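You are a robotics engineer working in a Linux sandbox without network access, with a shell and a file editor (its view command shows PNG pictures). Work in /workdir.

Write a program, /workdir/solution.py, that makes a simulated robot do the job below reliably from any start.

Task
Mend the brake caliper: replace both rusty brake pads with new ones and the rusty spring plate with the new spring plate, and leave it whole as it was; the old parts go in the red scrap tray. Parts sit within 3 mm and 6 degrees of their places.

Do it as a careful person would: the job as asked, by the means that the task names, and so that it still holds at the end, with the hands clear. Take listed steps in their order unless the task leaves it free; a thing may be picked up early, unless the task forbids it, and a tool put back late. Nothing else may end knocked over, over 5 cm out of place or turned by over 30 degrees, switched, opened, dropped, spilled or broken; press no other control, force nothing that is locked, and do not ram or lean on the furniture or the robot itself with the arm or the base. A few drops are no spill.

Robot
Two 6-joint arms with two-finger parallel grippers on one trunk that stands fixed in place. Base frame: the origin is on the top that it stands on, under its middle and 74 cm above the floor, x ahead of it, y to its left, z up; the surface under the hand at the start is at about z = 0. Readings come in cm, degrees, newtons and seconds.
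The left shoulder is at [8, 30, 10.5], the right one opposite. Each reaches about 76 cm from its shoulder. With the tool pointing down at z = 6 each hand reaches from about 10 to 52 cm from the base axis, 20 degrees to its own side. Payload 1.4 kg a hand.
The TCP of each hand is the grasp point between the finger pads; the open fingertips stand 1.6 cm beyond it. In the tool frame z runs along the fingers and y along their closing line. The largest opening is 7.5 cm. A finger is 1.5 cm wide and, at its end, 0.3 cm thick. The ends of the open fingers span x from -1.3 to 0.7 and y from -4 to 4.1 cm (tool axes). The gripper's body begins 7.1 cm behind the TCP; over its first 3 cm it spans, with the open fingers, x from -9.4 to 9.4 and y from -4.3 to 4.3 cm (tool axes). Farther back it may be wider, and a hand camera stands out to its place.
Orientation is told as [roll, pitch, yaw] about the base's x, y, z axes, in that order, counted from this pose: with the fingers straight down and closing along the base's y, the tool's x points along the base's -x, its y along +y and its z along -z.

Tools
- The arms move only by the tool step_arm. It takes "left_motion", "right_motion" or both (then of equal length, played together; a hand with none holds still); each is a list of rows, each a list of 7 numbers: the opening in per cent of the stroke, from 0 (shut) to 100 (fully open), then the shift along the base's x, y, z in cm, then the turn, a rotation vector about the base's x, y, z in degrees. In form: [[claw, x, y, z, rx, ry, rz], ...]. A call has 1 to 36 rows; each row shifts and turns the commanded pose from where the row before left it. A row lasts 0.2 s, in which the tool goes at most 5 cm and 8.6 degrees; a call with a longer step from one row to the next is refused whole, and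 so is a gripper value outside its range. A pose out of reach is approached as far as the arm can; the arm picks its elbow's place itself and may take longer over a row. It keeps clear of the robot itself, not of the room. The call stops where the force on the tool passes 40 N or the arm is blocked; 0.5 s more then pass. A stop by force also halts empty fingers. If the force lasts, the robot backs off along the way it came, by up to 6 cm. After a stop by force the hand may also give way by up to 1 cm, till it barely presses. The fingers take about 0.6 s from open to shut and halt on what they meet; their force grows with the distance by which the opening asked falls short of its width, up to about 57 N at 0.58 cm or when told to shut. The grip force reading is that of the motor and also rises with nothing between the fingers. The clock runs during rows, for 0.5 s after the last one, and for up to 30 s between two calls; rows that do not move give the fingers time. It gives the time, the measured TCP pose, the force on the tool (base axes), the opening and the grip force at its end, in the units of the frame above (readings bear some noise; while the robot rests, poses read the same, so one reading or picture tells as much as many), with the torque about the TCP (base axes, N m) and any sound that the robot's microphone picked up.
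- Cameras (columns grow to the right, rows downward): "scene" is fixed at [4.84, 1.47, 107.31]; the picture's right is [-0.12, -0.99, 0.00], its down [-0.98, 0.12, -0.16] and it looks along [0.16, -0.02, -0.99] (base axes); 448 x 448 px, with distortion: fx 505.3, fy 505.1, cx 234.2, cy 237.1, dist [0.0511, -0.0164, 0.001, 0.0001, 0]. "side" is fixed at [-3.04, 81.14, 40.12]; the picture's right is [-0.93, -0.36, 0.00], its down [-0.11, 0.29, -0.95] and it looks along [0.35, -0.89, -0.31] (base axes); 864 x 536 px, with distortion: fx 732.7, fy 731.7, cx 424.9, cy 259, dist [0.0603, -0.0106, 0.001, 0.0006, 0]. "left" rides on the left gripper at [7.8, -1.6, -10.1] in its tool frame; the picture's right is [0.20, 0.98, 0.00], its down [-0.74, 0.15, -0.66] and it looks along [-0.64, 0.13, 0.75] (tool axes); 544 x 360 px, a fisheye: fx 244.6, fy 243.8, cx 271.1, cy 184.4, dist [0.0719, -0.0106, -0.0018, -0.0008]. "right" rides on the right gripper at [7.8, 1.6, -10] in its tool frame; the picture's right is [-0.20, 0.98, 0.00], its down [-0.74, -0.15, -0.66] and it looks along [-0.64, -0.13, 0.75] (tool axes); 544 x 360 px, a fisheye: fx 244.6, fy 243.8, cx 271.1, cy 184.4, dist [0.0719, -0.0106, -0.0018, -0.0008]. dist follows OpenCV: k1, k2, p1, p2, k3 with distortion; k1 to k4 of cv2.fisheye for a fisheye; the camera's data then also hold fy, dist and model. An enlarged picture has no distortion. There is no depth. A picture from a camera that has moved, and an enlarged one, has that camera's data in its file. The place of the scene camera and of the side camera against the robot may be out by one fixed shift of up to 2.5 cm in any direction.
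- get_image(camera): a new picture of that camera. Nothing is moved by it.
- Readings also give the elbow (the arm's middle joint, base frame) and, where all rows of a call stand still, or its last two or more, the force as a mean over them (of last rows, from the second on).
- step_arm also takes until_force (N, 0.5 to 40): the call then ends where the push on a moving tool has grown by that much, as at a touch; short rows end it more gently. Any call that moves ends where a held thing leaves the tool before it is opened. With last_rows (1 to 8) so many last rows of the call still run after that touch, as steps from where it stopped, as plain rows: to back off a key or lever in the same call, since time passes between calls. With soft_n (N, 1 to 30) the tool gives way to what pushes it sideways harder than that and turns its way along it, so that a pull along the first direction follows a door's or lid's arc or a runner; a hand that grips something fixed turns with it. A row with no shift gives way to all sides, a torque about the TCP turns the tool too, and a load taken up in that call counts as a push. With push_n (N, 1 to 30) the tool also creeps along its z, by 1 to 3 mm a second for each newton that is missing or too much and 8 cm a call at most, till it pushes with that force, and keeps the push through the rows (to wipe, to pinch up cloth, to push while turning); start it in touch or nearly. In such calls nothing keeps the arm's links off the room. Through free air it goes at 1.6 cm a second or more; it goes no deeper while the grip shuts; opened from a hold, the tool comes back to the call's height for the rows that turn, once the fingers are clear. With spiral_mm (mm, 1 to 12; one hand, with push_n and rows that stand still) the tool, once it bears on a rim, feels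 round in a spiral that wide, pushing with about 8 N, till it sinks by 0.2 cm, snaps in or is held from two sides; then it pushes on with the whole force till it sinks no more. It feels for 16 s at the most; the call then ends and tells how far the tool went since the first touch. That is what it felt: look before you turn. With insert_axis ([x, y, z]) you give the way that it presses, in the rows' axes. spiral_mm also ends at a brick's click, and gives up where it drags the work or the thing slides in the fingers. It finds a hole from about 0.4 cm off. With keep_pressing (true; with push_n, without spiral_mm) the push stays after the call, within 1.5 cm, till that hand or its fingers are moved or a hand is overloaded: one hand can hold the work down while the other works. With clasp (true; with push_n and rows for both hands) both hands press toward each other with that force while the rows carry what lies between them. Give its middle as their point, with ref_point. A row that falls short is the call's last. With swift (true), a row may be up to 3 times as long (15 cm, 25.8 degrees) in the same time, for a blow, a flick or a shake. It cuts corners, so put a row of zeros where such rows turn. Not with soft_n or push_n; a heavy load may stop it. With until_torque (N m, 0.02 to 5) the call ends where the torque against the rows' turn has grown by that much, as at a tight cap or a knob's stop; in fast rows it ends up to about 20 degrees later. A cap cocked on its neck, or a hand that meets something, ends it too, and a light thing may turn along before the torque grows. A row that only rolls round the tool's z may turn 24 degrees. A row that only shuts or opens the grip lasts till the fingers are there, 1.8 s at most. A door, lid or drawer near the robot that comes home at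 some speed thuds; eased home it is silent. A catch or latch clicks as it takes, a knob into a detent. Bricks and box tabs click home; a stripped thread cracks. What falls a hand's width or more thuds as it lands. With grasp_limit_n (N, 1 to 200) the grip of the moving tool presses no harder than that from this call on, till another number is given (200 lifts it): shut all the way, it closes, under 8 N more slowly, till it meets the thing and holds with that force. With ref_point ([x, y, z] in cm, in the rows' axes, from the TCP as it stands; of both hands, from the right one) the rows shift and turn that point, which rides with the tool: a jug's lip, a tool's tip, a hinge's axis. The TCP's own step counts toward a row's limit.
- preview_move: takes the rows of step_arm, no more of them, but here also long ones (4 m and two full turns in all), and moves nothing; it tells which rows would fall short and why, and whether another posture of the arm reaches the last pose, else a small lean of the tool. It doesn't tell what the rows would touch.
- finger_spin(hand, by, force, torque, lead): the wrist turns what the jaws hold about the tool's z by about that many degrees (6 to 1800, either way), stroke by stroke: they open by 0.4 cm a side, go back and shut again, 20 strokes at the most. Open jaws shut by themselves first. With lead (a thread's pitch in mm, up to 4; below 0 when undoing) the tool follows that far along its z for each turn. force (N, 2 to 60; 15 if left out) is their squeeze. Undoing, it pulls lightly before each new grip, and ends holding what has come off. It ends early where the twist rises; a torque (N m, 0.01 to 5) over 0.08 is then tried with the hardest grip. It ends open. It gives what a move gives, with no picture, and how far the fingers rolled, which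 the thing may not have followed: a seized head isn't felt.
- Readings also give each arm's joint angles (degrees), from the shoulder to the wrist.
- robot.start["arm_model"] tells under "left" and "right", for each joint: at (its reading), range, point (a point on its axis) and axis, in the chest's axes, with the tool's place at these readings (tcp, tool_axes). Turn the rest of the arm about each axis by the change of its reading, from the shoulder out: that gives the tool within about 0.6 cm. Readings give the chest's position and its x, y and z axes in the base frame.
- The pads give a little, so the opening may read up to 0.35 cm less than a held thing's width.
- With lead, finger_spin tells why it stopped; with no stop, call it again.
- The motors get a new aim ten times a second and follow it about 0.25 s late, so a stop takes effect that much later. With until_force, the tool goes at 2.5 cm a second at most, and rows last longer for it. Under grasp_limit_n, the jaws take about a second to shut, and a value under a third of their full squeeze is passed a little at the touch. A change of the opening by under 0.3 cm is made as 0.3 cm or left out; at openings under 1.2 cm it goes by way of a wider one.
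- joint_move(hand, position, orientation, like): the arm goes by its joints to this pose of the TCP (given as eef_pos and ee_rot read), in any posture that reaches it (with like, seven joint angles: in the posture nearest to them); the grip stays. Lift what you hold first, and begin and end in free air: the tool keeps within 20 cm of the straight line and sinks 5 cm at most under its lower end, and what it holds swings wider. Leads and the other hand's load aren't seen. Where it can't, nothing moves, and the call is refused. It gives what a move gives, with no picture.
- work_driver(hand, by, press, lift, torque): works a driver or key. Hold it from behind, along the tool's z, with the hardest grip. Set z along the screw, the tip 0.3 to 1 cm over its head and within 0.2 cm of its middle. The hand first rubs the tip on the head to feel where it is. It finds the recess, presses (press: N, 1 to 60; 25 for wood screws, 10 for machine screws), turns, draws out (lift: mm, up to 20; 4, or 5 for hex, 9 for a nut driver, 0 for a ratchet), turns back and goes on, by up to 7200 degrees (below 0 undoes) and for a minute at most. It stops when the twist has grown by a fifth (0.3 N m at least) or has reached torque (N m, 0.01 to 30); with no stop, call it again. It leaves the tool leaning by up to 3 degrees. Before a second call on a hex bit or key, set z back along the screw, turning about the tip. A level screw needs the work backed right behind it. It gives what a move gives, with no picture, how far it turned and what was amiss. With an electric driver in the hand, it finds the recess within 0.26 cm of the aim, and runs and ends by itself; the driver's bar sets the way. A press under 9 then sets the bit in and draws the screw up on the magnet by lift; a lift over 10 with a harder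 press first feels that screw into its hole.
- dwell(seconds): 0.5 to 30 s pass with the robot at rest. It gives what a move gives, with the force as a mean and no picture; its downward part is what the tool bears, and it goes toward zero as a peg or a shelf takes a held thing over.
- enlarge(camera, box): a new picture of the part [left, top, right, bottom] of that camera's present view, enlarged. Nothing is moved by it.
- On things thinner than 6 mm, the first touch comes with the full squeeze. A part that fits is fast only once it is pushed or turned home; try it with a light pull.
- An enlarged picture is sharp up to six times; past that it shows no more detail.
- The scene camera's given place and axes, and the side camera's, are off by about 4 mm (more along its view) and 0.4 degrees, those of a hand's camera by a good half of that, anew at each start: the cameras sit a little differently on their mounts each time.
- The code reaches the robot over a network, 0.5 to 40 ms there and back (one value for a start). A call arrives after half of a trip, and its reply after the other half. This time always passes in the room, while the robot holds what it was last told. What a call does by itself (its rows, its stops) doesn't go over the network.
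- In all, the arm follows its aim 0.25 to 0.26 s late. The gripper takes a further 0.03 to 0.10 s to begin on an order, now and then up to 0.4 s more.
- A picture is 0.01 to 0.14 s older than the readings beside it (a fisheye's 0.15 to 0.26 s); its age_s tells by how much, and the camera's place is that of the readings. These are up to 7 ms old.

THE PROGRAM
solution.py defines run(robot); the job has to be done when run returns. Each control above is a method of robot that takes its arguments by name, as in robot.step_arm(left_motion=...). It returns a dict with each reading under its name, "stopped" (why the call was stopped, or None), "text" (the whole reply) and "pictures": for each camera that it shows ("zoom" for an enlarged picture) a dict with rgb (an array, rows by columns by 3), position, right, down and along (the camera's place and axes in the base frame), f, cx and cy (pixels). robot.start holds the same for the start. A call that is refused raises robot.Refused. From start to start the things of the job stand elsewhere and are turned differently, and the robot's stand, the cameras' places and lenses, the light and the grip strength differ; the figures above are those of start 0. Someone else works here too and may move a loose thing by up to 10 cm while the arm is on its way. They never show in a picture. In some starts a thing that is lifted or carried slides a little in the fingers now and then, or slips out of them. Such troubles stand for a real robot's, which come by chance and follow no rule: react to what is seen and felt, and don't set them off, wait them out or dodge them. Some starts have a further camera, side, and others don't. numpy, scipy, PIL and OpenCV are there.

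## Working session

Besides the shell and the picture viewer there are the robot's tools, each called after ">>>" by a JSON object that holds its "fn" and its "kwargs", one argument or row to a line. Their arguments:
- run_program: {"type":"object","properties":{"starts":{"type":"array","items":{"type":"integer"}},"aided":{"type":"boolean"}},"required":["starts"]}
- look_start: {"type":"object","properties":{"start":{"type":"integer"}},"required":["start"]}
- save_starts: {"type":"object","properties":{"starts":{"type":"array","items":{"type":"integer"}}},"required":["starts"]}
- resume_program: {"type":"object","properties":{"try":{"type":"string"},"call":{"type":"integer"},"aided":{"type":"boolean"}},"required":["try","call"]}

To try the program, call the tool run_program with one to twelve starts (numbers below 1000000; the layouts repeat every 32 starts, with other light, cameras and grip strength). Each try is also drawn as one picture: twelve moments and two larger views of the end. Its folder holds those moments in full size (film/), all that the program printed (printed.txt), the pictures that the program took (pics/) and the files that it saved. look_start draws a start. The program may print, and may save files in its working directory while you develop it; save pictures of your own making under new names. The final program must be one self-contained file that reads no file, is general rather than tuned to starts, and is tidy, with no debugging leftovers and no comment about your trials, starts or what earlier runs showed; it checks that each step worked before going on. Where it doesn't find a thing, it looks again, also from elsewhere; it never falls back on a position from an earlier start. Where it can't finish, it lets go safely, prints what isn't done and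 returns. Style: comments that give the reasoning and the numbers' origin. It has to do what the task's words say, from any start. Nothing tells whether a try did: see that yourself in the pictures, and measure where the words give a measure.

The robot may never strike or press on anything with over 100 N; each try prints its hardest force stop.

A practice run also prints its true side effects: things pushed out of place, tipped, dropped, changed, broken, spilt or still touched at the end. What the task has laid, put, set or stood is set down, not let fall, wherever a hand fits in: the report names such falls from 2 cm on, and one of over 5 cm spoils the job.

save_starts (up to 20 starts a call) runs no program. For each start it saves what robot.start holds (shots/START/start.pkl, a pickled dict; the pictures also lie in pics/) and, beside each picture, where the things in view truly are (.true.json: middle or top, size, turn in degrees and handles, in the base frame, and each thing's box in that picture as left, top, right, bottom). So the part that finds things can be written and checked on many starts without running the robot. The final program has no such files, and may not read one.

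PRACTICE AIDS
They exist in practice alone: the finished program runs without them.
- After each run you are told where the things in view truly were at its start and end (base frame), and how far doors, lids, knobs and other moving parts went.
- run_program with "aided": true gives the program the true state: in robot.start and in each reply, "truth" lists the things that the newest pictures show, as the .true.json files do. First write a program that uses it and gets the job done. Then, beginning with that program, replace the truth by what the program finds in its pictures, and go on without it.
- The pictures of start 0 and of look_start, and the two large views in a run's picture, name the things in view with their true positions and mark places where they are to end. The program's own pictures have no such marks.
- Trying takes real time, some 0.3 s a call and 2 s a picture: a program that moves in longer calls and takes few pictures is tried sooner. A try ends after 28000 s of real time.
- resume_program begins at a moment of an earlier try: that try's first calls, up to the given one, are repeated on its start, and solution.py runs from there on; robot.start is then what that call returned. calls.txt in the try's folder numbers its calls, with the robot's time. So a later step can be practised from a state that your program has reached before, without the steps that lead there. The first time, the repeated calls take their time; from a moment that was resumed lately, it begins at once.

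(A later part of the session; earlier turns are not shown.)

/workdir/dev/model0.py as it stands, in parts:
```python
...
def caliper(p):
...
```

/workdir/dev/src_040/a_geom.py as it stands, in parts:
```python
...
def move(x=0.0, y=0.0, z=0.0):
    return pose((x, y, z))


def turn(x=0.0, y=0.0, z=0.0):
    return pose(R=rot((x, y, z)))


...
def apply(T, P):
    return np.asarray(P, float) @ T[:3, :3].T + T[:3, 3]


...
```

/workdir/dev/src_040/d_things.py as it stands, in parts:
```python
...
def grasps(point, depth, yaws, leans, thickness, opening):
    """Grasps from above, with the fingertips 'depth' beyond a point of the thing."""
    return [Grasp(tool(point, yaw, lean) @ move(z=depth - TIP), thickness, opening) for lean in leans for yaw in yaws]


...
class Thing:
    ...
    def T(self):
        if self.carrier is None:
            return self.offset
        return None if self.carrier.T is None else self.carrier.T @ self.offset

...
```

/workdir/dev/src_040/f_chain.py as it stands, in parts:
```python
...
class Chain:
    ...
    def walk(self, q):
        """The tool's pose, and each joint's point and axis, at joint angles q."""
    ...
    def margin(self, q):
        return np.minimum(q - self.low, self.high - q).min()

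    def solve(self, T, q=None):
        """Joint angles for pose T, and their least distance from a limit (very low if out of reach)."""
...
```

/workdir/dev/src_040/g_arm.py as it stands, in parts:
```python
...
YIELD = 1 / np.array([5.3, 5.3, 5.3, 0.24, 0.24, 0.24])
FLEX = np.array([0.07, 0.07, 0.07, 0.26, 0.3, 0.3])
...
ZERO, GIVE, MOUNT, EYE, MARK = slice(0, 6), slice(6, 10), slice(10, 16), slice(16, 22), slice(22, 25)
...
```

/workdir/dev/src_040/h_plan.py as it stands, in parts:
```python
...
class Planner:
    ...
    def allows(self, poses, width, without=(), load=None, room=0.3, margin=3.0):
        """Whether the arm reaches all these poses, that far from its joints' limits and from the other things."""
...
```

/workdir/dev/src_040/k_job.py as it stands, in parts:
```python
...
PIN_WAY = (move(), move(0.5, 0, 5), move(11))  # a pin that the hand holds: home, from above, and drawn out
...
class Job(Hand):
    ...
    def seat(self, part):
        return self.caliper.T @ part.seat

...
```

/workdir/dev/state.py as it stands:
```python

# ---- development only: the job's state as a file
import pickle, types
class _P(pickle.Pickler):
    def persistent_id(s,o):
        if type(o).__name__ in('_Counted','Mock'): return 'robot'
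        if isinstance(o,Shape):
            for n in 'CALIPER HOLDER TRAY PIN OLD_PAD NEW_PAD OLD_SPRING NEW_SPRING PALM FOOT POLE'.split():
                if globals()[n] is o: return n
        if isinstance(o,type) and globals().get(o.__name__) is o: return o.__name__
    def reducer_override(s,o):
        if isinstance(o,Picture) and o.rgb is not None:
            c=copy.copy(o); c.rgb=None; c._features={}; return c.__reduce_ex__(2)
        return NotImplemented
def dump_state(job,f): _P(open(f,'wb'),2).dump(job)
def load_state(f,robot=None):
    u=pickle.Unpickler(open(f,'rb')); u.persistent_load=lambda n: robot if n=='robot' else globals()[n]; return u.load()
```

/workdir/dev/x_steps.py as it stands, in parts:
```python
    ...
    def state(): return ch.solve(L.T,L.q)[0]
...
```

```bash
cd /workdir && cat src/h_plan.py src/j_hand.py
```

```text
# ---------------------------------------------------------------------------
# Keeping clear
# ---------------------------------------------------------------------------

FINGER_POINTS = [finger.outline(0.4) for finger in FINGERS]
PALM_POINTS = np.vstack([PALM.outline(1.5), CAMERA.outline(1.5)])


def hand_points(width):
    return np.vstack([FINGER_POINTS[0] + (0, width / 2, 0), FINGER_POINTS[1] - (0, width / 2, 0), PALM_POINTS])


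def hand_shapes(T, width):
    """What of the hand can hide things from its camera."""
    return [(FINGERS[0], T @ move(y=width / 2)), (FINGERS[1], T @ move(y=-width / 2)), (PALM, T)]


def free_side(T):
    """The way along which the open fingers of a tool at T come and go: upward, but in their own plane."""
    return unit(UP - T[2, 1] * T[:3, 1])


def rod(a, b, radius):
    """A solid around a line, for the robot's own links."""
    ball = radius * unit([v for v in itertools.product((-1, 0, 1), repeat=3) if any(v)])
    return [(GREY, np.vstack([ball + a, ball + b]))]


def arm_shape(arm):
    T, joints, _ = arm.real.walk(arm.q)
    line = [joints[0] * (1, 1, 0), *joints[1:], T[:3, 3]]
    return Shape(sum((rod(a, b, 6) for a, b in zip(line, line[1:])), []))


FOOT, POLE = Shape(rod((0, 0, 0), (0, 0, 5), 6.5)), Shape(rod((0, 0, 0), (0, 0, 100), 3))  # the trunk


def distance(P, obstacles, enough, radius=0.0):
    """The least distance of balls at P from the obstacles, counted up to 'enough'."""
    least, radius = enough, np.broadcast_to(radius, len(P))
    for shape, T in obstacles:
        local = (P - T[:3, 3]) @ T[:3, :3]
        near = np.maximum(shape.low - local, local - shape.high).max(1) - radius < least
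        if near.any():
            least = min(least, (shape.distance(local[near]) - radius[near]).min())
    return least


class Planner:
    """Where the working arm may go among the things whose places are known."""

    def __init__(self, arm, things):
        self.arm, self.things, self.fixed = arm, things, [(FOOT, np.eye(4))]
        self.held, self.grip = None, None  # the thing in the hand, and its pose in the tool's frame

    def obstacles(self, *without):
        known = [t for t in self.things if t.T is not None and t is not self.held and t not in without]
        return [(t.shape, t.T) for t in known] + self.fixed + [(POLE, np.eye(4))]

    @staticmethod
    def moving(width, load):
        return hand_points(width) if load is None else np.vstack([hand_points(width), load])

    def room(self, q, width, obstacles, load=None, enough=3.0):
        """The least distance of the arm, and of points that it carries, from the obstacles, the bench and itself."""
        T, joints, axes = self.arm.real.walk(q)
        hand = apply(T, self.moving(width, load))
        # The links are 8 cm thick; the wrist's yaw motor stands out along its axis.
        links = np.vstack([np.linspace(joints[1], joints[2], 6)[2:], np.linspace(joints[2], joints[3], 7),
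                           joints[4] + 1.5 * axes[4]])
        P, radius = np.vstack([hand, links]), np.r_[np.zeros(len(hand)), np.full(len(links), 4.5)]
        own = np.vstack([np.linspace(joints[1], joints[2], 7), joints[0] - (0, 0, 3), joints[0]])
        itself = cdist(hand[::3], own).min() - 5.0
        bench = (P[:, 2] - radius).min() + 0.3  # its height is known well, so fingertips may come close
        return distance(P, obstacles, min(enough, itself, bench), radius)

    def allows(self, poses, width, without=(), load=None, room=0.3, margin=3.0):
        """Whether the arm reaches all these poses, that far from its joints' limits and from the other things."""
        qs = []
        for T in poses:
            q, spare = self.arm.real.solve(T, qs[-1] if qs else None)
            if spare < margin:
                return False
            qs.append(q)
        obstacles = self.obstacles(*without)
        return all(self.room(q, width, obstacles, load, room) >= room for q in qs)

    def load(self):
        return None if self.held is None else apply(self.grip, self.held.points)

    def bearing(self, p):
        to = np.asarray(p)[:2] - self.arm.real.base[:2]
        return float(np.degrees(np.arctan2(to[1], to[0])))

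    def outreach(self, p):
        return norm(p[:2] - self.arm.real.base[:2])

    def raised(self, q, height, radius=None):
        """Joint angles with the tool at least that high, and that far out, leaning outward if the wrist needs it."""
        T = self.arm.real.forward(q)
        heading, out = rot((0, 0, self.bearing(T[:3, 3]))), radius - self.outreach(T[:3, 3]) if radius else 0
        if T[2, 3] >= height and out == 0:
            return q
        for lean in range(0, 50, 7):
            up = pose((*T[:2, 3], max(height, T[2, 3])) + out * heading[:, 0], rot(-lean * heading[:, 1]) @ T[:3, :3])
            solved, margin = self.arm.real.solve(up, q)
            if margin > 3:
                return solved
        return None

    def route(self, start, goal):
        """Corners of a free way between joint angles, or None; it goes up, over and down."""
        width, load, obstacles = max(self.arm.opening, self.arm.width), self.load(), self.obstacles()
        ends = [self.room(q, width, obstacles, load) for q in (start, goal)]
        a, b = (self.arm.real.forward(q)[:3, 3] for q in (start, goal))
        # Long ways lead over the tallest loose things (9.2 cm), as these may have been moved.
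        level = 12 + (2 if load is None else max(2, load[:, 2].max())) if norm((b - a)[:2]) > 8 else min(a[2], b[2])
        # Tall things, such as the leaflet, stand beyond the work; so the arm draws in for a wide swing if it can.
        wide = abs(self.bearing(a) - self.bearing(b)) > 35 and max(self.outreach(a), self.outreach(b)) > 40
        best, best_spare = None, -1.5
        radii = (28, 22, 38, None) if wide else (None, 28, 22, 38)
        # Beside the trunk it may have to begin the swing while it rises.
        swings = np.outer((0, 8), np.sign(goal - start) * (1, 0, 0, 0, 0, 0))[:1 + wide]
        for radius, swing, height in itertools.product(radii, swings, level + np.array([0, 3, 6, 10, 14])):
            over = [self.raised(q, height, radius) for q in (start + swing, goal - swing)]
            if any(q is None for q in over):
                continue
            up, down = (self.raised(q, height) if wide else None for q in (start + swing, goal - swing))
            corners = [q for q in (start, up, *over, down, goal) if q is not None]
            qs = np.vstack([np.linspace(p, q, int(np.abs(q - p).max() / 2.5) + 2)
                            for p, q in zip(corners, corners[1:])])
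            P = np.array([self.arm.real.forward(q)[:3, 3] for q in qs])
            # Near its ends a way cannot have more room than the ends have.
            wanted = np.minimum(2.0, np.minimum(*[end + 0.25 * np.linalg.norm(P - p, axis=1) - 0.3
                                                  for end, p in zip(ends, P[[0, -1]])]))
            room = np.array([self.room(q, width, obstacles, load, 2.0) for q in qs])
            if (room >= wanted - 1e-6).all():
                return corners[1:]
            if (room - wanted).min() > best_spare and (room > np.minimum(wanted - 0.2, 0.3)).all():
                best, best_spare = corners[1:], (room - wanted).min()
        return best

    def detours(self, start, goal):
        """Free ways: the direct one, then those by way of a high pose where the hand has room to turn about."""
        yield self.route(start, goal)
        for bearing in (self.bearing(self.arm.real.forward(goal)[:3, 3]), 0):
            hub = self.arm.real.solve(flat(*self.arm.real.base[:2], bearing) @ tool((24, 0, 26), 0, 32))[0]
            there, back = self.route(start, hub), self.route(hub, goal)
            yield there and back and there + back

    def eased(self, T, point=None, axis=None):
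        """Pose T, tipped about a point no more than the wrist needs to reach it; about a given axis if that serves."""
        point = T[:3, 3] if point is None else point
        outward = -rot((0, 0, self.bearing(point)))[:, 1]
        axes = [outward] if axis is None else [axis * np.sign(axis @ outward), outward]
        for axis, angle in itertools.product(axes, range(0, 41, 4)):
            tipped = pose(point) @ turn(*angle * axis) @ pose(-point) @ T
            if self.arm.real.solve(tipped)[1] > 4:
                return tipped
        return T

    def reaches(self, T):
        """Go to a pose if there is a free way; tells whether there was."""
        q, margin = self.arm.real.solve(T)
        corners = margin > 0.5 and next(filter(None, self.detours(self.arm.q, q)), None)
        if corners:
            self.arm.travel(corners, pace=7 if self.held is None else 5)
        return bool(corners)

    def go(self, T):
        if not self.reaches(T):
            raise Trouble("no free way was found")

    def facing(self, target, away, spin, out, aside):
        """The pose that has a target 'away' cm beyond the fingers, with the hand spun and leaning so; if it is free."""
        R = rot((0, 0, self.bearing(target))) @ rot((aside, -out, 0)) @ rot((0, 0, spin)) @ DOWN
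        T = pose(target - away * R[:, 2], R)
        q, margin = self.arm.real.solve(T)
        return T if margin > 4 and self.room(q, STROKE, self.obstacles(), self.load()) > 2.5 else None

    def vantage(self, target, away, spin=0, out=22, aside=0):
        """A free pose that faces the target, as nearly in that way as can be had."""
        for more, less, farther in [(0, 1, 0), (8, 1, 0), (0, 0.7, 2), (16, 0.7, 0), (8, 0.4, 4), (25, 0.4, 4),
                                    (-10, 0, 4), (15, 0, 8), (35, 0, 8)]:
            T = self.facing(target, away + farther, spin * less, out + more, aside * less)
            if T is not None:
                return T
        return None


# ---------------------------------------------------------------------------
# Taking hold, setting down and letting go
# ---------------------------------------------------------------------------

def first(options, what):
    for option in options:
        return option
    raise Trouble(f"there is no room to {what}")


def parting(T, width):
    """The opening that lets a thing go; where it lies on the lower finger, it has to fall past that."""
    return STROKE if abs(T[2, 1]) > 0.45 else min(width + 1.5, STROKE)


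def landing(T, width):
    """The tool's pose T, lifted as far as keeps the hand off the bench when it lets go."""
    return move(z=max(0.15 - apply(T, hand_points(parting(T, width)))[:, 2].min(), 0.05)) @ T


class Hand(Eyes):
    def __init__(self, robot, side, bench):
        super().__init__(robot, side, bench)
        self.tried = []  # the tool's poses at makeshift grasps so far, so that a failed one is not repeated

    def at(self, T):
        """The tool's pose that has the held thing at T."""
        return T @ inv(self.plan.grip)

    def held_pose(self):
        return self.arm.T @ self.plan.grip

    def close_on(self, part, grasp, way):
        """Come in to a grasp from the shift 'way' off it, and shut."""
        arm, goal = self.arm, part.T @ grasp.T
        arm.settle(pose(way) @ goal, 0.12)
        if not arm.push(arm.T, goal[:3, 3] - arm.T[:3, 3], 1.5, 0.4):
            raise Trouble(f"the fingers met something at the {part.name}")
        arm.jaws(0)
        if not max(grasp.thickness - 0.35, EMPTY) < arm.width < grasp.thickness + 0.15:  # the finger pads give a little
            arm.jaws(grasp.opening)
            raise Trouble(f"the fingers missed the {part.name}")
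        # Shutting centres the part and lays its faces on the fingers; the rest of the miss stays.
        off = gap(np.eye(4), inv(arm.T) @ goal) * (1, 0, 1, 0, 1, 0)
        self.plan.held, self.plan.grip = part, twist(off) @ turn(z=grasp.askew) @ inv(grasp.T)
        arm.burden = part.weight, apply(self.plan.grip, part.shape.middle)
        part.trail.append(part.T)
        part.put(self.held_pose())

    def let_go(self, opening, way):
        """Open and draw back by the shift 'way'."""
        self.plan.held, self.arm.burden = None, (0.0, np.zeros(3))
        self.arm.jaws(opening)
        self.arm.glide(self.plan.eased(pose(way) @ self.arm.T))

    def lift(self, least=0.0):
        """Take the hand and its load out from among the things, upward or at the slant that frees them best."""
        arm, start, obstacles = self.arm, self.arm.T, self.plan.obstacles()
        P = apply(start, self.plan.moving(arm.width, self.plan.load()))

        def room(shift):
            return distance(P + shift, obstacles, 1.0)

        ways = [UP] + [unit(rot((0, 0, yaw)) @ (slant, 0, 1)) for slant in (0.4, 1, 2) for yaw in range(0, 360, 45)]
        way = max(ways, key=lambda w: sum(min(room(k * w), 0.1) for k in (0.5, 1, 2, 3, 5)) + 3 * w[2])
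        length = next((k for k in np.arange(least, 9, 0.5) if room(k * way) > 0.7), 9)
        # Feel for a catch at each step. Where the wrist must tip, it does so in the plane of the caliper's pads.
        for k in np.linspace(0, length, int(np.ceil(length / 0.8)) + 1)[1:]:
            goal = self.plan.eased(pose(k * way) @ start, axis=self.caliper.T[:3, 0])
            arm.play([arm.angles(goal)])
            if gap(arm.T, goal)[:3] @ way > (0.3 if arm.force @ way < -15 else 0.7):
                raise Trouble("the hand is caught")

    # -- taking a part from wherever it lies

    def can_take(self, part, T, grasp, margin=3, room=0.3):
        """Whether the hand gets to a grasp of the part at pose T and can shut, and brushes nothing on the way."""
        goal = T @ grasp.T
        if goal[2, 2] > -0.4 or apply(goal, hand_points(grasp.opening))[:, 2].min() < 0:
            return False
        way = [pose(k * free_side(goal)) @ goal for k in (0, 1.3, 2.6)]
        for M, width in [(goal @ turn(z=-grasp.askew), grasp.thickness + 0.2)] + [(M, grasp.opening) for M in way]:
            if min(distance(apply(M, hand_points(width)), [(part.shape, T)], 1),
                   distance(apply(T, part.points), hand_shapes(M, width), 1)) < 0.03:
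                return False
        return (self.plan.allows(way, grasp.opening, [part], room=room, margin=margin)
                and self.plan.allows([goal], grasp.thickness, [part], room=0.05, margin=margin))

    def holds(self, part, T, wanted, margin=3, room=0.3):
        """Those of the grasps by which the part can be taken from pose T, each with the twin of T that it needs."""
        return ((T @ M, g) for g in wanted for M in part.twins if self.can_take(part, T @ M, g, margin, room))

    def handhold(self, part, wanted):
        """A wanted grasp, or else the one that leads to the handiest way of setting the part down."""
        for option in itertools.chain(self.holds(part, part.T, wanted, room=1.5), self.holds(part, part.T, wanted)):
            return option

        def flaw(option):
            """The hand should point down and have its fingers level, both now and with the part upright."""
            goal, grasp = option[0] @ option[1].T, option[1]
            again = sum(np.abs(goal - T).max() < 0.7 for T in self.tried)
            return grasp.flaw + again + goal[2, 2] + 0.5 * abs(goal[2, 1]) + 0.7 * grasp.T[2, 2]

        options = sorted(((part.T @ twin, grasp) for twin in part.twins for grasp in part.makeshift), key=flaw)
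        free = []
        for room in (0.3, 0.1):
            free += itertools.islice((o for o in options if self.can_take(part, *o, room=room)), 30)
        onward = ((T, grasp) for lay in part.lays for T, grasp in free
                  if any(self.places(part, inv(grasp.T), grasp.thickness, lay, wanted)))
        T, grasp = first(itertools.chain(onward, free), f"reach the {part.name}")
        self.tried.append(T @ grasp.T)
        return T, grasp

    def pick(self, part, wanted):
        T, grasp = self.handhold(part, wanted)
        side, self.arm.opening = free_side(T @ grasp.T), grasp.opening
        part.put(T, part.carrier)
        self.plan.go(self.plan.eased(pose(4.5 * side) @ T @ grasp.T))
        if not self.sight(part, 1.0):
            raise Trouble(f"the {part.name} is not where it was")
        self.close_on(part, grasp, 2.6 * side)
        self.lift(3)

    # -- setting down

    def clearings(self, part):
        """Bare places within easy reach; the best, with room around and beyond them for the hand, come first."""
        base, share, obstacles = self.arm.real.base[:2], mean_over(self.bare, 13), self.plan.obstacles(part)

        def merit(p):
            bare = 20 * share[cell_of(p)] + 12 * share[cell_of(p + 11 * unit(p - base))]
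            return bare + distance(np.array([(*p, 1)]), obstacles, 11) - 0.05 * norm(p - self.caliper.T[:2, 3])

        spots = [p for p in GRID[::6, ::6].reshape(-1, 2) if abs(norm(p - base) - 30) < 6 and share[cell_of(p)] > 0.75]
        return sorted(spots, key=merit, reverse=True)

    def places(self, part, grip, width, lay, wanted):
        """Where the part, held so, can be laid in that way, or just as it is, and then be taken by a wanted grasp.

        Each place is its pose as it is let go and as it comes to lie.
        """
        start, end = part.lay(*lay) if lay else [centred(part.shape, tool((0, 0, 0), 0, 10) @ grip)] * 2
        goal = landing(start @ inv(grip), width)
        if goal[2, 2] > -0.4 or (goal @ grip)[2, 3] > start[2, 3] + 0.8:
            return
        if wanted and lay[0]:  # from another resting pose, the next grasp has to be one that sets it upright
            wanted = [grasp for grasp in part.makeshift if grasp.T[2, 2] < -0.45 and grasp.flaw < 0.2]
        load = apply(grip, part.points)
        for spot in self.clearings(part)[:16]:
            facing = self.plan.bearing(spot) - np.degrees(np.arctan2(-goal[1, 0], -goal[0, 0]))
            for more in (0, 30, -30, 60, -60, 90, -90, 120, -120, 150, -150, 180):
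                M = flat(*spot, facing + more)
                # With some reach to spare, as things never come to lie just as planned.
                if (self.plan.allows([move(z=z) @ M @ goal for z in (0.3, 3)], width + 2.5, [part], load, margin=6)
                        and (not wanted or any(self.holds(part, M @ end, wanted, margin=8)))):
                    yield M @ start, M @ end

    def set_down(self, start, end, carrier=None):
        """From above, lower the held part to pose 'start' and let go; it is to come to lie at 'end'."""
        arm, part = self.arm, self.plan.held
        self.sight_held()
        goal = landing(self.at(start), arm.width)
        arm.settle(move(z=1.2) @ goal, 0.2)
        if not arm.leans():
            arm.push(move(z=1.2) @ goal, -1.2 * UP, 0.6, 0.4)
        part.put(end, carrier)
        self.let_go(parting(goal, arm.width), 3.5 * free_side(goal) + 1.5 * UP)
        if not self.sight(part, 1.8):
            raise Trouble(f"the {part.name} did not stay where it was put")

    def lay_down(self, wanted=()):
        """Set the held part on the bench: ready for a wanted grasp, else in any resting pose, else anyhow."""
        part, plan = self.plan.held, self.plan
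        ways = [(lay, after) for after in (wanted, ()) for lay in part.lays] + [(None, ())]
        start, end = first((place for way in ways for place in self.places(part, plan.grip, self.arm.width, *way)),
                           f"lay the {part.name} down")
        plan.go(move(z=3) @ landing(self.at(start), self.arm.width))
        self.set_down(start, end)
```

```bash
cd /workdir && cat src/d_things.py && cat dev/lib.py && grep -h "drive     bear" runs/0[34][0-9]_start*/log.txt | awk '{for(i=1;i<=NF;i++) if($i=="F") print $(i+1)}' | sort -n | tail -30 | tr '\n' ' '; grep -l "out of reach," runs/0[23-4][0-9]_start*/log.txt
```

```text
# ---------------------------------------------------------------------------
# How the things lie and how they are held
# ---------------------------------------------------------------------------

TIP = 1.6  # the fingertips stand this far beyond the TCP
STROKE = 7.5
UP = np.array([0.0, 0.0, 1.0])
# T is the tool's pose in the thing's frame; flaw ranks the hold among others, the firmest lowest;
# askew is the angle by which the thing is swung round as the fingers shut.
Grasp = collections.namedtuple("Grasp", "T thickness opening flaw askew", defaults=[0.0, 0.0])


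def tool(p, yaw, lean=0.0):
    """A tool pose: the hand camera looks along 'yaw', and the fingers lean that way."""
    return pose(p, rot((0, 0, yaw)) @ rot((0, -lean, 0)) @ DOWN)


def grasps(point, depth, yaws, leans, thickness, opening):
    """Grasps from above, with the fingertips 'depth' beyond a point of the thing."""
    return [Grasp(tool(point, yaw, lean) @ move(z=depth - TIP), thickness, opening) for lean in leans for yaw in yaws]


def pinches(points, axis, thickness, depths, flaw):
    """Grasps from all sides, with the fingers closing along an axis of the thing."""
    across = (turn(z=90), turn(), turn(x=90))[axis]
    return [Grasp(pose(point) @ across @ grasp.T, thickness, min(thickness + 1.6, STROKE), flaw - 0.3 * depth)
            for point in points for depth in depths
            for grasp in grasps((0, 0, 0), depth, (0, 180), range(0, 360, 15), thickness, None)]


def resting(shape, T):
    """Pose T, lifted or lowered until the shape touches the bench."""
    return move(z=-apply(T, shape.corners)[:, 2].min()) @ T


def centred(shape, T):
    """Pose T, shifted until the shape touches the bench with its middle over the origin."""
    return resting(shape, pose(-apply(T, shape.middle)) @ T)


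class Thing:
    """offset is its pose in its carrier, the thing that it sits in, or else on the bench; None while not known."""

    rests = [np.eye(4)]               # how it can lie, the handiest way first
    twins = [np.eye(4), turn(z=180)]  # the turns that leave it as it was

    def __init__(self, name, shape, colour, carrier=None, offset=None, seat=None):
        self.name, self.shape, self.colour, self.points = name, shape, colour, shape.outline(0.7)
        self.carrier, self.offset, self.seat = carrier, offset, seat
        self.trail = collections.deque(maxlen=3)  # the last poses that it was taken from or lost at
        self.rests = [centred(shape, T) for T in self.rests]

    @property
    def T(self):
        if self.carrier is None:
            return self.offset
        return None if self.carrier.T is None else self.carrier.T @ self.offset

    def put(self, T, carrier=None):
        self.carrier, self.offset = carrier, T if carrier is None else inv(carrier.T) @ T

    def middle(self):
        return apply(self.T, self.shape.middle)

    def spans(self, P):
        """Whether points are within its outline on the bench."""
        return (np.abs(apply(inv(self.T), P)[..., :2]) < self.shape.high[:2]).all(-1)


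class Part(Thing):
    """A thing that the hand takes.

    weight (N) is from the arm's sag. way_out is its straight way from its seat. 'proper' grasps suit
    the caliper; 'makeshift' ones serve to move it from where no proper one can be had. lays are the
    ways to set it down: a resting pose, and a tip about its y from which it settles into that.
    """

    def shifts(self):
        """From its seat along its way out, about a centimetre apart."""
        return np.linspace(0 * UP, self.way_out, int(norm(self.way_out)) + 1)

    def lay(self, rest, tip):
        """Its pose as it is let go and as it comes to lie."""
        return resting(self.shape, self.rests[rest] @ turn(y=tip)), self.rests[rest]

    def settled(self, T, level):
        """Pose T, or the resting pose on that level if T is as near to one as a fit's error."""
        for rest, twin in itertools.product(self.rests, self.twins):
            M = flat(*apply(T, self.shape.middle)[:2], yaw_of(T @ inv(rest @ twin)), level) @ rest @ twin
            if norm(gap(M, T)[3:]) < 4 and abs(apply(T, self.shape.middle)[2] - apply(M, self.shape.middle)[2]) < 0.6:
                return M
        return T

    def alike(self, T, to):
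        """Of the poses that look like T, the one that is turned most like 'to'."""
        return max((T @ twin for twin in self.twins), key=lambda M: np.trace(to[:3, :3].T @ M[:3, :3]))


class Pad(Part):
    weight, way_out = 2.5, 7.4 * UP
    rests, twins = [np.eye(4), turn(y=-90), turn(y=90)], [np.eye(4)]
    lays = [(0, 0)] + [(rest, tip) for tip in (0, 38, -38, 46, -46) for rest in (1, 2)]
    # On the faces of the tab, down to the height of the ears.
    proper = grasps((-0.25, 0, 6.6), 0, (90, -90), (20, 25, 15, 30, 10), PAD_PLATE, 2.4)
    # On the tab's faces and edges, on an ear, on plate and lining, across the lining, and across it all.
    makeshift = (pinches([(-0.25, 0, 7.5)], 0, PAD_PLATE, (0.9,), 0)
                 + pinches([(-0.25, 0, 7.2)], 1, PAD_TAB, (0.9, 0.4, 0.15, -0.1), 0)
                 + pinches([(-0.25, y, 5.7) for y in (-3.8, 3.8)], 0, PAD_PLATE, (0.7,), 0.6)
                 + pinches([(-0.75, y, 2.2) for y in (-3.2, 0, 3.2)], 0, 1.5, (0.6,), 0.2)
                 + pinches([(-1.0, 0, 2.2)], 2, 4.4, (0.1,), 0.3)
                 + pinches([(-0.25, y, 3.3) for y in (-3.8, 3.8)], 2, 6.6, (0.6, 0.1), 0.8))


class Spring(Part):
    weight, way_out = 0.4, 2.4 * UP
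    rests = [np.eye(4), turn(y=108), turn(x=148.4)]  # upright, on its side, on the handle and a wing's end
    lays = [(rest, tip) for rest in (0, 1) for tip in (0, 15, -15, 30, -30)] + [(2, 0)]
    # On the handle. At a lean near 18 degrees the flared fingers have room between the pads' tabs.
    proper = grasps((0, 0, 1.9), 0, (0, 180), (18, 22, 14), HANDLE_WIDTH, 2.8)
    # On the handle's sides and edges, on a wing's edges, across both bars, and from the handle's top to the plate.
    makeshift = (pinches([(0, 0, 2.4)], 1, HANDLE_WIDTH, (0.5, 0), 0) + pinches([(0, 0, 2.4)], 0, 1.8, (0.5, 0), 0.3)
                 + pinches([(0, 3.7, 0.8)], 0, 1.8, (0.5, 0.2), 0.7)
                 + pinches([(-1.5, 0, 0.07)], 1, 3.2, (0.3, 0), 0.9)
                 + pinches([(0, 0.6, HANDLE_HEIGHT / 2)], 2, HANDLE_HEIGHT, (0.5, 0), 1.2))


class Pin(Part):
    weight, way_out = 0.3, np.array([SHAFT, 0, 0])
    rests = [turn(y=-2.8)]  # on the rim of its head and the end of its shaft
    twins = [turn(x=roll) for roll in (0, 12, -12, 25, -25, 50, -50)]
    lays = [(0, tip) for tip in (0, 15, -15, 30, -30)]
    # On the head, with the shaft under the camera; the bench keeps the fingertips from going deeper.
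    proper = grasps((1.4, 0, 0), 0.5, (0,), (7, 12), 2 * HEAD_RADIUS, 3.0)
    pulling = grasps((1.4, 0, 0), 0.9, (0,), (10, 15, 20), 2 * HEAD_RADIUS, 3.0)
    # On the head, on the shaft and, for narrow places, askew on the shaft.
    makeshift = (pinches([(1.1, 0, 0)], 1, 2 * HEAD_RADIUS, (0.5, 0.25), 0)
                 + pinches([(x, 0, 0) for x in (-1.5, -4, -6.5)], 1, 2 * SHAFT_RADIUS, (0.2,), 0.3)
                 + [g._replace(T=g.T @ turn(z=askew), flaw=1 + abs(askew) / 40, askew=askew)
                    for askew in (20, -20, 40, -40) for x in (-1.5, -4, -6.5)
                    for g in grasps((x, 0, 0), 0.2, (0, 180), (0, 15, -15), 2 * SHAFT_RADIUS, 2.0)])

    def alike(self, T, to):
        """It is round."""
        y = unit(np.cross(to[:3, 2], T[:3, 0]))
        return pose(T[:3, 3], np.c_[T[:3, 0], y, np.cross(T[:3, 0], y)])


class Bench:
    """The things of the job; those that sit in no other have yet to be found."""

    def __init__(self):
        self.caliper, self.tray = Thing("caliper", CALIPER, YELLOW), Thing("tray", TRAY, RED)
        self.holder = Thing("pad holder", HOLDER, BLUE)
        self.pins = [Pin("pin", PIN, STEEL, self.caliper, T, T) for T in PIN_SEATS]
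        self.old = [Spring("rusty spring plate", OLD_SPRING, RUST, self.caliper, SPRING_SEAT, SPRING_SEAT)]
        self.old += [Pad("rusty pad", OLD_PAD, RUST, self.caliper, T, T) for T in PAD_SEATS]
        self.pads = [Pad("new pad", NEW_PAD, BLUE, self.holder, *Ts) for Ts in zip(HOLDER_SEATS, PAD_SEATS)]
        self.spring = Spring("new spring plate", NEW_SPRING, STEEL, seat=SPRING_SEAT)
        self.things = [self.caliper, self.tray, self.holder, *self.pins, *self.old, *self.pads, self.spring]


import glob,pickle,sys,time,json,os
from PIL import Image
for _f in sorted(glob.glob('/workdir/src/*.py')): exec(compile(open(_f).read(),_f,'exec'))
np.set_printoptions(precision=2,suppress=True,linewidth=170)
def draw(pic,shape,T,others=(),scale=1,img=None,count=2500,col=(0,255,0)):
    e=Edges(pic,shape,T,others,count)
    im=cv2.resize(pic.rgb,None,fx=scale,fy=scale,interpolation=cv2.INTER_CUBIC) if img is None else img
    for u in (e.uv+.5)*scale-.5: im[int(round(u[1])),int(round(u[0]))]=col
    return im
def mont(ims,cols,out='/workdir/dev/m.png'):
    w=max(i.shape[1] for i in ims);h=max(i.shape[0] for i in ims)
    W=np.zeros((h*((len(ims)+cols-1)//cols),w*cols,3),np.uint8)
    for j,i in enumerate(ims): W[(j//cols)*h:(j//cols)*h+i.shape[0],(j%cols)*w:(j%cols)*w+i.shape[1]]=i
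    Image.fromarray(W).save(out)
def true_pose(truth,name,k=0):
    t=[x for x in truth if x['name']==name][k]
    return flat(t['centre'][0],t['centre'][1],t['yaw'])
def all_truth(k):
    tr={}
    for f in sorted(glob.glob(f'/workdir/shots/{k}/pics/*.true.json')):
        for x in json.load(open(f))['things']: tr[x['name']]=x
    return tr
DBG=dict(calls=0); log=lambda *a:None
def loadfit(f):
    d=pickle.load(open(f,'rb')); p=Picture.__new__(Picture); p.__dict__=d['pic']
    if p.rgb.ndim<3: p.rgb=cv2.imdecode(p.rgb,1)
    d['pic']=p; d['shape']=eval(d['shape']); d['others']=[(eval(n),M) for n,M in d['others'] if n]; return d
def loadview(f):
    d=pickle.load(open(f,'rb')); p=Picture.__new__(Picture); p.__dict__=d['pic']; p.rgb=cv2.imdecode(p.rgb,1); return p,[(eval(n),M) for n,M in d['others'] if n]
def loadlooks(f):
    d=pickle.load(open(f,'rb')); out=[]
    for p,known in d['pics']:
        pic=Picture.__new__(Picture); pic.__dict__=p; pic.rgb=cv2.imdecode(pic.rgb,1)
        out.append((pic,[(eval(n),M) for n,M in known if n]))
    d['views']=out; b=Bench(); d['thing']=[t for t in b.things if t.name==d['part']][0]; return d
21.3 21.4 21.5 21.5 21.5 21.6 21.6 21.6 21.7 21.7 21.7 21.8 21.8 22.0 22.0 22.1 22.2 22.3 22.4 22.4 22.6 22.8 22.9 23.4 23.6 23.7 23.9 24.0 24.3 24.9 runs/026_start142/log.txt
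runs/036_start240/log.txt
runs/040_start296/log.txt
```

```bash
cd /workdir && grep -h -B3 -A6 "out of reach," runs/026_start142/log.txt runs/036_start240/log.txt | cut -c1-220 | head -60
cat > dev/t56.py <<'EOF'
exec(open('/workdir/dev/lib.py').read()); exec(open('/workdir/dev/state.py').read())
def lead_margin(j,T,point,F):
    q,m=j.arm.real.solve(T)
    if m<-50: return q,m,m
    _,P,A=j.arm.real.walk(q); e=np.cross(A,apply(T,point)-P)@F/100
    return q,m,j.arm.real.margin(q+(YIELD+FLEX)*e)
seen=set()
for d in sorted(glob.glob('runs/040_start*'))+sorted(glob.glob('runs/039_start*')):
    f=sorted(glob.glob(d+'/state_*.pkl'))
    if not f: continue
    j=load_state(f[0]); key=tuple(np.round(j.caliper.T[:2,3]/3))
    print(d,j.arm.side,j.caliper.T[:2,3],'zero',j.arm.error[ZERO])
    if key in seen and '296' not in d: continue
    seen.add(key)
    for pin in j.bench.pins:
        for lean in (7,13):
            g=grasps((1.4,0,0),.5,(0,),(lean,),1,3)[0]; row=[]
            for r in (0,10,-10,20,-20,30,-30):
                S=j.seat(pin)@turn(x=r); ms=[lead_margin(j,S@move(x)@g.T,(0,0,.7),s*27*S[:3,0]) for s in(-1,1) for x in (0,4)]
                ok=j.plan.allows([S@M@g.T for M in PIN_WAY],3,[pin],room=.05,margin=-20)
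                row.append('%3d:%s q4 %3.0f m%3.0f in%3.0f out%3.0f'%(r,'ok' if ok else 'XX',ms[1][0][3],min(m[1] for m in ms),min(m[2] for m in ms[:2]),min(m[2] for m in ms[2:])))
            print('  ',lean,' | '.join(row[:5]))
EOF
python3 dev/t56.py
```

```text
    take_up   rise   H [ 0.16  0.2  11.19] e [0.15 0.05 0.06] [ 0.2 -0.1 -0.1] f [-4. -5. -3.] w 1.54  #156
    take_up   rise   H [ 0.06  0.12 11.76] e [ 0.06 -0.04 -0.15] [ 0.1 -0.  -0. ] f [-2. -2. -4.] w 1.54  #157
    take_up   rise   H [ 0.22  0.21 12.63] e [ 0.21  0.05 -0.07] [ 0.3 -0.2 -0.2] f [-4. -5. -3.] w 1.54  #158
   >> left hand out of reach, approached as far as the arm can: row 15 (row 15: the arm can't take that pose from this posture; short by 1.1 cm and 0.0 degrees)
    go        travel H [23.76 -2.12 15.29] e [-0.38  0.63 11.35] [  6.1 -11.9   0.2] f [-2. -1.  0.] w 1.54  #159
TROUBLE something is in the way @scrap,go,travel,sail #159
===== withdraw #159 400s
   >> left hand out of reach, approached as far as the arm can: row 1 (row 1: the arm can't take that pose from this posture; short by 2.0 cm and 2.0 degrees)
    withdraw  glide  H [23.76 -1.95 16.82] e [-0.11  0.1   1.49] [ 1.  -1.9  0.3] f [-0. -1. -1.] w 1.54  #160
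    withdraw  rise   H [22.75 -2.31 17.81] e [-0.95 -0.53  0.51] [-0.9  0.9  0. ] f [4. 2. 1.] w 1.54  #161
    withdraw  rise   H [23.61 -1.59 18.95] e [-0.21  0.07  1.1 ] [ 1.  -1.3  0.2] f [-1. -1.  0.] w 1.54  #162
===== scrap rusty spring plate #162 403s
    go        travel H [23.13 -3.23  4.8 ] e [-0.4  -0.16  1.  ] [ 0.5 -1.3  0.6] f [-9. -6. -2.] w 1.54  #163
  f037_TRAY sight 0.63 604 [-0.89 -1.25  0.41 -0.44  0.13  0.3 ]
--
    settle    glide  H [41.42 -1.75  2.16] e [-0.09  0.06 -0.02] [-0.1  0.3 -0.1] f [-1. -1. -1.] w 0.49  #235
    set_down  push   H [41.39 -1.9   1.3 ] e [-0.11 -0.07 -0.27] [-0.2  0.4 -0.2] f [-0.  0.  2.] w 0.49  #236
    set_down  push   H [41.37 -1.84  0.78] e [-0.14 -0.03 -0.2 ] [-0.1  0.4 -0.1] f [-1.  0.  0.] w 0.49  #237
   >> right hand out of reach, approached as far as the arm can: row 1 (row 1: the arm can't take that pose from this posture; short by 0.0 cm and 4.0 degrees)
TROUBLE the move was stopped: a row was out of reach @set_down,let_go,jaws,send #238
===== withdraw #238 533s
    withdraw  lift   T [36.21 -1.89  8.14] e [1.18 0.44 1.75] [ 0.7 -1.3 -0.3] f [ 1.  1. -4.] w 7.51  #239
===== relocate rusty pad #239 534s
   >> right hand out of reach, approached as far as the arm can: row 28 (row 28: joint 4 at its end (1 is at the shoulder); short by 0.5 cm and 5.0 degrees)
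TROUBLE the move was stopped: a row was out of reach @sail,play,play,send #240
    reaches   travel T [35.19 -6.62 16.12] e [1.15 0.71 0.52] [-2.9 -4.8  7.8] f [9. 2. 2.] w 7.51  #240
===== withdraw #240 542s
===== relocate rusty pad #240 542s
    reaches   travel T [34.17 -7.12 15.81] e [0.13 0.21 0.21] [ 0.4 -0.4 -0.5] f [12.  2.  4.] w 7.51  #241
  f054_TRAY sight 0.81 255 [ 0.25  0.   -0.1  -0.19 -0.12 -0.08]
runs/040_start288 left [30.82  7.28] zero [-0.02  0.3   0.24  1.51  0.45 -4.06]
   7   0:ok q4  71 m 18 in -7 out 43 |  10:ok q4  63 m 27 in  0 out 52 | -10:ok q4  80 m 10 in-15 out 34 |  20:ok q4  55 m 34 in  8 out 59 | -20:XX q4  90 m -1 in-23 out 22
   13   0:ok q4  64 m 26 in  1 out 51 |  10:ok q4  56 m 34 in  8 out 59 | -10:ok q4  72 m 17 in -7 out 41 |  20:ok q4  48 m 42 in 16 out 66 | -20:ok q4  82 m  7 in-15 out 29
   7   0:XX q4  79 m 11 in-12 out 24 |  10:ok q4  67 m 23 in -1 out 38 | -10:XX q4  95 m -5 in-27 out  3 |  20:ok q4  56 m 34 in 10 out 49 | -20:XX q4 105 m-90 in-90 out-90
   13   0:ok q4  71 m 19 in -4 out 34 |  10:ok q4  59 m 30 in  7 out 46 | -10:XX q4  84 m  5 in-16 out 18 |  20:ok q4  48 m 41 in 18 out 56 | -20:XX q4 108 m-90 in-90 out-90
runs/040_start289 left [30.1   7.77] zero [-0.29 -0.18  0.22  3.72  3.17  1.51]
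   7   0:ok q4  70 m 21 in -5 out 46 |  10:ok q4  63 m 29 in  2 out 53 | -10:ok q4  79 m 13 in-12 out 37 |  20:ok q4  56 m 36 in 10 out 60 | -20:XX q4  88 m  3 in-19 out 26
   13   0:ok q4  63 m 28 in  3 out 53 |  10:ok q4  56 m 36 in 10 out 61 | -10:ok q4  72 m 20 in -4 out 44 |  20:ok q4  48 m 43 in 17 out 67 | -20:ok q4  81 m 11 in-11 out 33
   7   0:XX q4  78 m 14 in -9 out 28 |  10:ok q4  66 m 26 in  2 out 40 | -10:XX q4  91 m  0 in-22 out 11 |  20:ok q4  56 m 36 in 12 out 51 | -20:XX q4 111 m-90 in-90 out-90
   13   0:ok q4  70 m 22 in -1 out 37 |  10:ok q4  59 m 33 in  9 out 48 | -10:XX q4  82 m 10 in-12 out 23 |  20:ok q4  48 m 43 in 20 out 58 | -20:XX q4  99 m -7 in-27 out  2
runs/040_start291 right [ 37.68 -22.47] zero [-0.15  0.07  0.59  1.68  1.34  3.55]
   7   0:ok q4  68 m 21 in -2 out 44 |  10:ok q4  59 m 30 in  7 out 54 | -10:ok q4  78 m 12 in-10 out 33 |  20:ok q4  51 m 39 in 15 out 63 | -20:ok q4  89 m  1 in-19 out 20
   13   0:ok q4  63 m 27 in  5 out 48 |  10:ok q4  53 m 36 in 13 out 59 | -10:ok q4  72 m 17 in -4 out 37 |  20:ok q4  44 m 45 in 22 out 61 | -20:ok q4  83 m  7 in-12 out 25
   7   0:ok q4  76 m 14 in -6 out 34 |  10:ok q4  63 m 27 in  6 out 47 | -10:XX q4  90 m -0 in-19 out 17 |  20:ok q4  51 m 39 in 18 out 59 | -20:XX q4 115 m-90 in-90 out-90
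   13   0:ok q4  69 m 20 in  1 out 40 |  10:ok q4  57 m 33 in 13 out 53 | -10:XX q4  83 m  7 in-12 out 25 |  20:ok q4  45 m 45 in 24 out 65 | -20:XX q4 101 m-11 in-28 out  3
runs/040_start294 left [30.7  7.8] zero [-0.56  0.06  0.28  2.8   1.67 -4.34]
runs/040_start296 right [ 37.58 -22.26] zero [-0.01  0.66  0.15  2.25  0.48  2.12]
   7   0:ok q4  69 m 22 in -1 out 44 |  10:ok q4  60 m 31 in  7 out 54 | -10:ok q4  78 m 12 in-10 out 33 |  20:ok q4  51 m 39 in 15 out 63 | -20:ok q4  89 m  1 in-19 out 21
   13   0:ok q4  63 m 27 in  5 out 49 |  10:ok q4  54 m 37 in 13 out 59 | -10:ok q4  73 m 18 in -3 out 37 |  20:ok q4  45 m 45 in 22 out 61 | -20:ok q4  83 m  7 in-12 out 25
   7   0:ok q4  76 m 14 in -6 out 34 |  10:ok q4  63 m 27 in  6 out 47 | -10:XX q4  90 m -0 in-19 out 17 |  20:ok q4  51 m 39 in 18 out 59 | -20:XX q4 119 m-90 in-90 out-90
   13   0:ok q4  70 m 21 in  1 out 40 |  10:ok q4  57 m 33 in 13 out 53 | -10:XX q4  83 m  7 in-11 out 25 |  20:ok q4  45 m 45 in 24 out 65 | -20:XX q4 101 m-11 in-28 out  3
runs/040_start299 left [31.35  6.94] zero [ 0.38  0.87 -0.13  0.36  1.43  1.47]
runs/040_start301 right [ 40.04 -21.95] zero [ 0.07  0.7  -0.41 -3.87 -0.35  2.21]
runs/040_start305 right [ 37.95 -22.29] zero [0.13 0.6  0.43 0.71 0.68 1.27]
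runs/040_start307 left [31.24  6.56] zero [-0.05  0.47  0.21  0.23 -0.83  1.89]
runs/040_start311 left [31.84  7.24] zero [-0.42  0.6   0.06 -0.75  0.27 -0.34]
   7   0:ok q4  72 m 16 in-10 out 41 |  10:ok q4  63 m 24 in -2 out 50 | -10:XX q4  81 m  6 in-18 out 30 |  20:ok q4  55 m 32 in  6 out 58 | -20:XX q4  92 m -5 in-27 out 17
   13   0:ok q4  64 m 23 in -2 out 48 |  10:ok q4  56 m 31 in  6 out 57 | -10:ok q4  74 m 14 in-10 out 37 |  20:ok q4  48 m 40 in 14 out 65 | -20:XX q4  84 m  3 in-18 out 25
   7   0:XX q4  81 m  7 in-16 out 20 |  10:ok q4  68 m 20 in -4 out 35 | -10:XX q4 100 m-13 in-34 out -8 |  20:ok q4  56 m 31 in  8 out 47 | -20:XX q4 106 m-90 in-90 out-90
   13   0:XX q4  72 m 15 in -7 out 30 |  10:ok q4  60 m 27 in  4 out 44 | -10:XX q4  87 m  1 in-20 out 13 |  20:ok q4  49 m 39 in 16 out 55 | -20:XX q4 109 m-90 in-90 out-90
runs/040_start315 left [31.73  7.  ] zero [ 0.09  0.45 -0.05 -0.79 -0.01 -2.3 ]
runs/040_start319 left [32.01  7.46] zero [-0.13  1.14 -0.14 -1.29  1.29 -2.25]
runs/039_start258 left [32.1   7.12] zero [ 0.28  0.55 -0.08 -1.56  1.69  0.94]
runs/039_start260 right [ 31.66 -22.18] zero [ 0.23  0.39 -0.1  -0.28  0.88  1.49]
   7   0:ok q4  65 m 23 in -1 out 44 |  10:ok q4  58 m 30 in  6 out 53 | -10:ok q4  73 m 15 in -7 out 34 |  20:ok q4  51 m 37 in 12 out 54 | -20:ok q4  82 m  6 in-13 out 24
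   13   0:ok q4  60 m 26 in  5 out 47 |  10:ok q4  53 m 34 in 11 out 56 | -10:ok q4  69 m 18 in -2 out 37 |  20:ok q4  45 m 42 in 18 out 50 | -20:ok q4  77 m 10 in -8 out 26
   7   0:ok q4  69 m 19 in -1 out 38 |  10:ok q4  58 m 29 in  8 out 49 | -10:ok q4  80 m  8 in-11 out 26 |  20:ok q4  48 m 39 in 18 out 60 | -20:ok q4  92 m -4 in-21 out 13
   13   0:ok q4  64 m 24 in  5 out 41 |  10:ok q4  54 m 34 in 14 out 52 | -10:ok q4  75 m 13 in -5 out 28 |  20:ok q4  43 m 44 in 24 out 59 | -20:ok q4  87 m  1 in-15 out 15
runs/039_start261 left [30.91  6.64] zero [-0.07  0.63 -0.07  0.4  -2.17 -3.09]
runs/039_start263 left [31.06  6.65] zero [ 0.22  0.34 -0.61  1.26 -0.31  0.63]
runs/039_start265 right [ 38.79 -21.98] zero [-0.09  0.19  0.25 -1.   -0.83  1.64]
runs/039_start266 left [30.99  6.66] zero [-0.15  0.95  0.04  0.73 -1.08  1.69]
runs/039_start268 right [ 37.85 -22.62] zero [-0.1   0.02  0.33  1.63  1.03 -0.8 ]
   7   0:ok q4  68 m 21 in -2 out 44 |  10:ok q4  59 m 30 in  6 out 54 | -10:ok q4  78 m 12 in-10 out 33 |  20:ok q4  51 m 39 in 15 out 63 | -20:ok q4  89 m  1 in-19 out 21
   13   0:ok q4  63 m 27 in  5 out 49 |  10:ok q4  53 m 36 in 13 out 59 | -10:ok q4  72 m 17 in -4 out 37 |  20:ok q4  44 m 45 in 22 out 62 | -20:ok q4  83 m  7 in-12 out 25
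   7   0:ok q4  76 m 14 in -6 out 34 |  10:ok q4  63 m 27 in  6 out 47 | -10:XX q4  90 m -1 in-19 out 16 |  20:ok q4  51 m 38 in 17 out 59 | -20:XX q4 119 m-90 in-90 out-90
   13   0:ok q4  69 m 20 in  1 out 40 |  10:ok q4  57 m 33 in 12 out 53 | -10:XX q4  83 m  7 in-12 out 25 |  20:ok q4  45 m 45 in 24 out 64 | -20:XX q4 101 m-11 in-28 out  3
runs/039_start270 left [31.48  6.97] zero [-0.44  0.36 -0.34  0.89 -0.55  0.55]
runs/039_start271 left [30.84  7.18] zero [-0.18  0.59 -0.19  2.06  0.82 -0.14]
runs/039_start274 left [30.99  6.63] zero [ 0.06  0.96 -0.34  1.28 -0.27  2.38]
runs/039_start276 right [32.13 -8.39] zero [-0.13  0.44  0.1  -1.59  1.39  0.93]
   7   0:ok q4  68 m 18 in  5 out 28 |  10:ok q4  57 m 30 in 16 out 41 | -10:ok q4  80 m  7 in -5 out 16 |  20:ok q4  45 m 41 in 26 out 52 | -20:ok q4  91 m -5 in-16 out  3
   13   0:ok q4  66 m 20 in  9 out 28 |  10:ok q4  54 m 31 in 20 out 40 | -10:ok q4  77 m  8 in -2 out 16 |  20:ok q4  43 m 43 in 30 out 48 | -20:ok q4  89 m -4 in-13 out  3
   7   0:ok q4  75 m 12 in  1 out 21 |  10:ok q4  60 m 26 in 15 out 36 | -10:ok q4  90 m -4 in-14 out  5 |  20:ok q4  46 m 40 in 28 out 46 | -20:XX q4 113 m-26 in-35 out-17
   13   0:ok q4  72 m 14 in  5 out 21 |  10:ok q4  58 m 28 in 18 out 36 | -10:ok q4  88 m -1 in-10 out  5 |  20:ok q4  43 m 43 in 32 out 44 | -20:XX q4 107 m-21 in-29 out-13
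```

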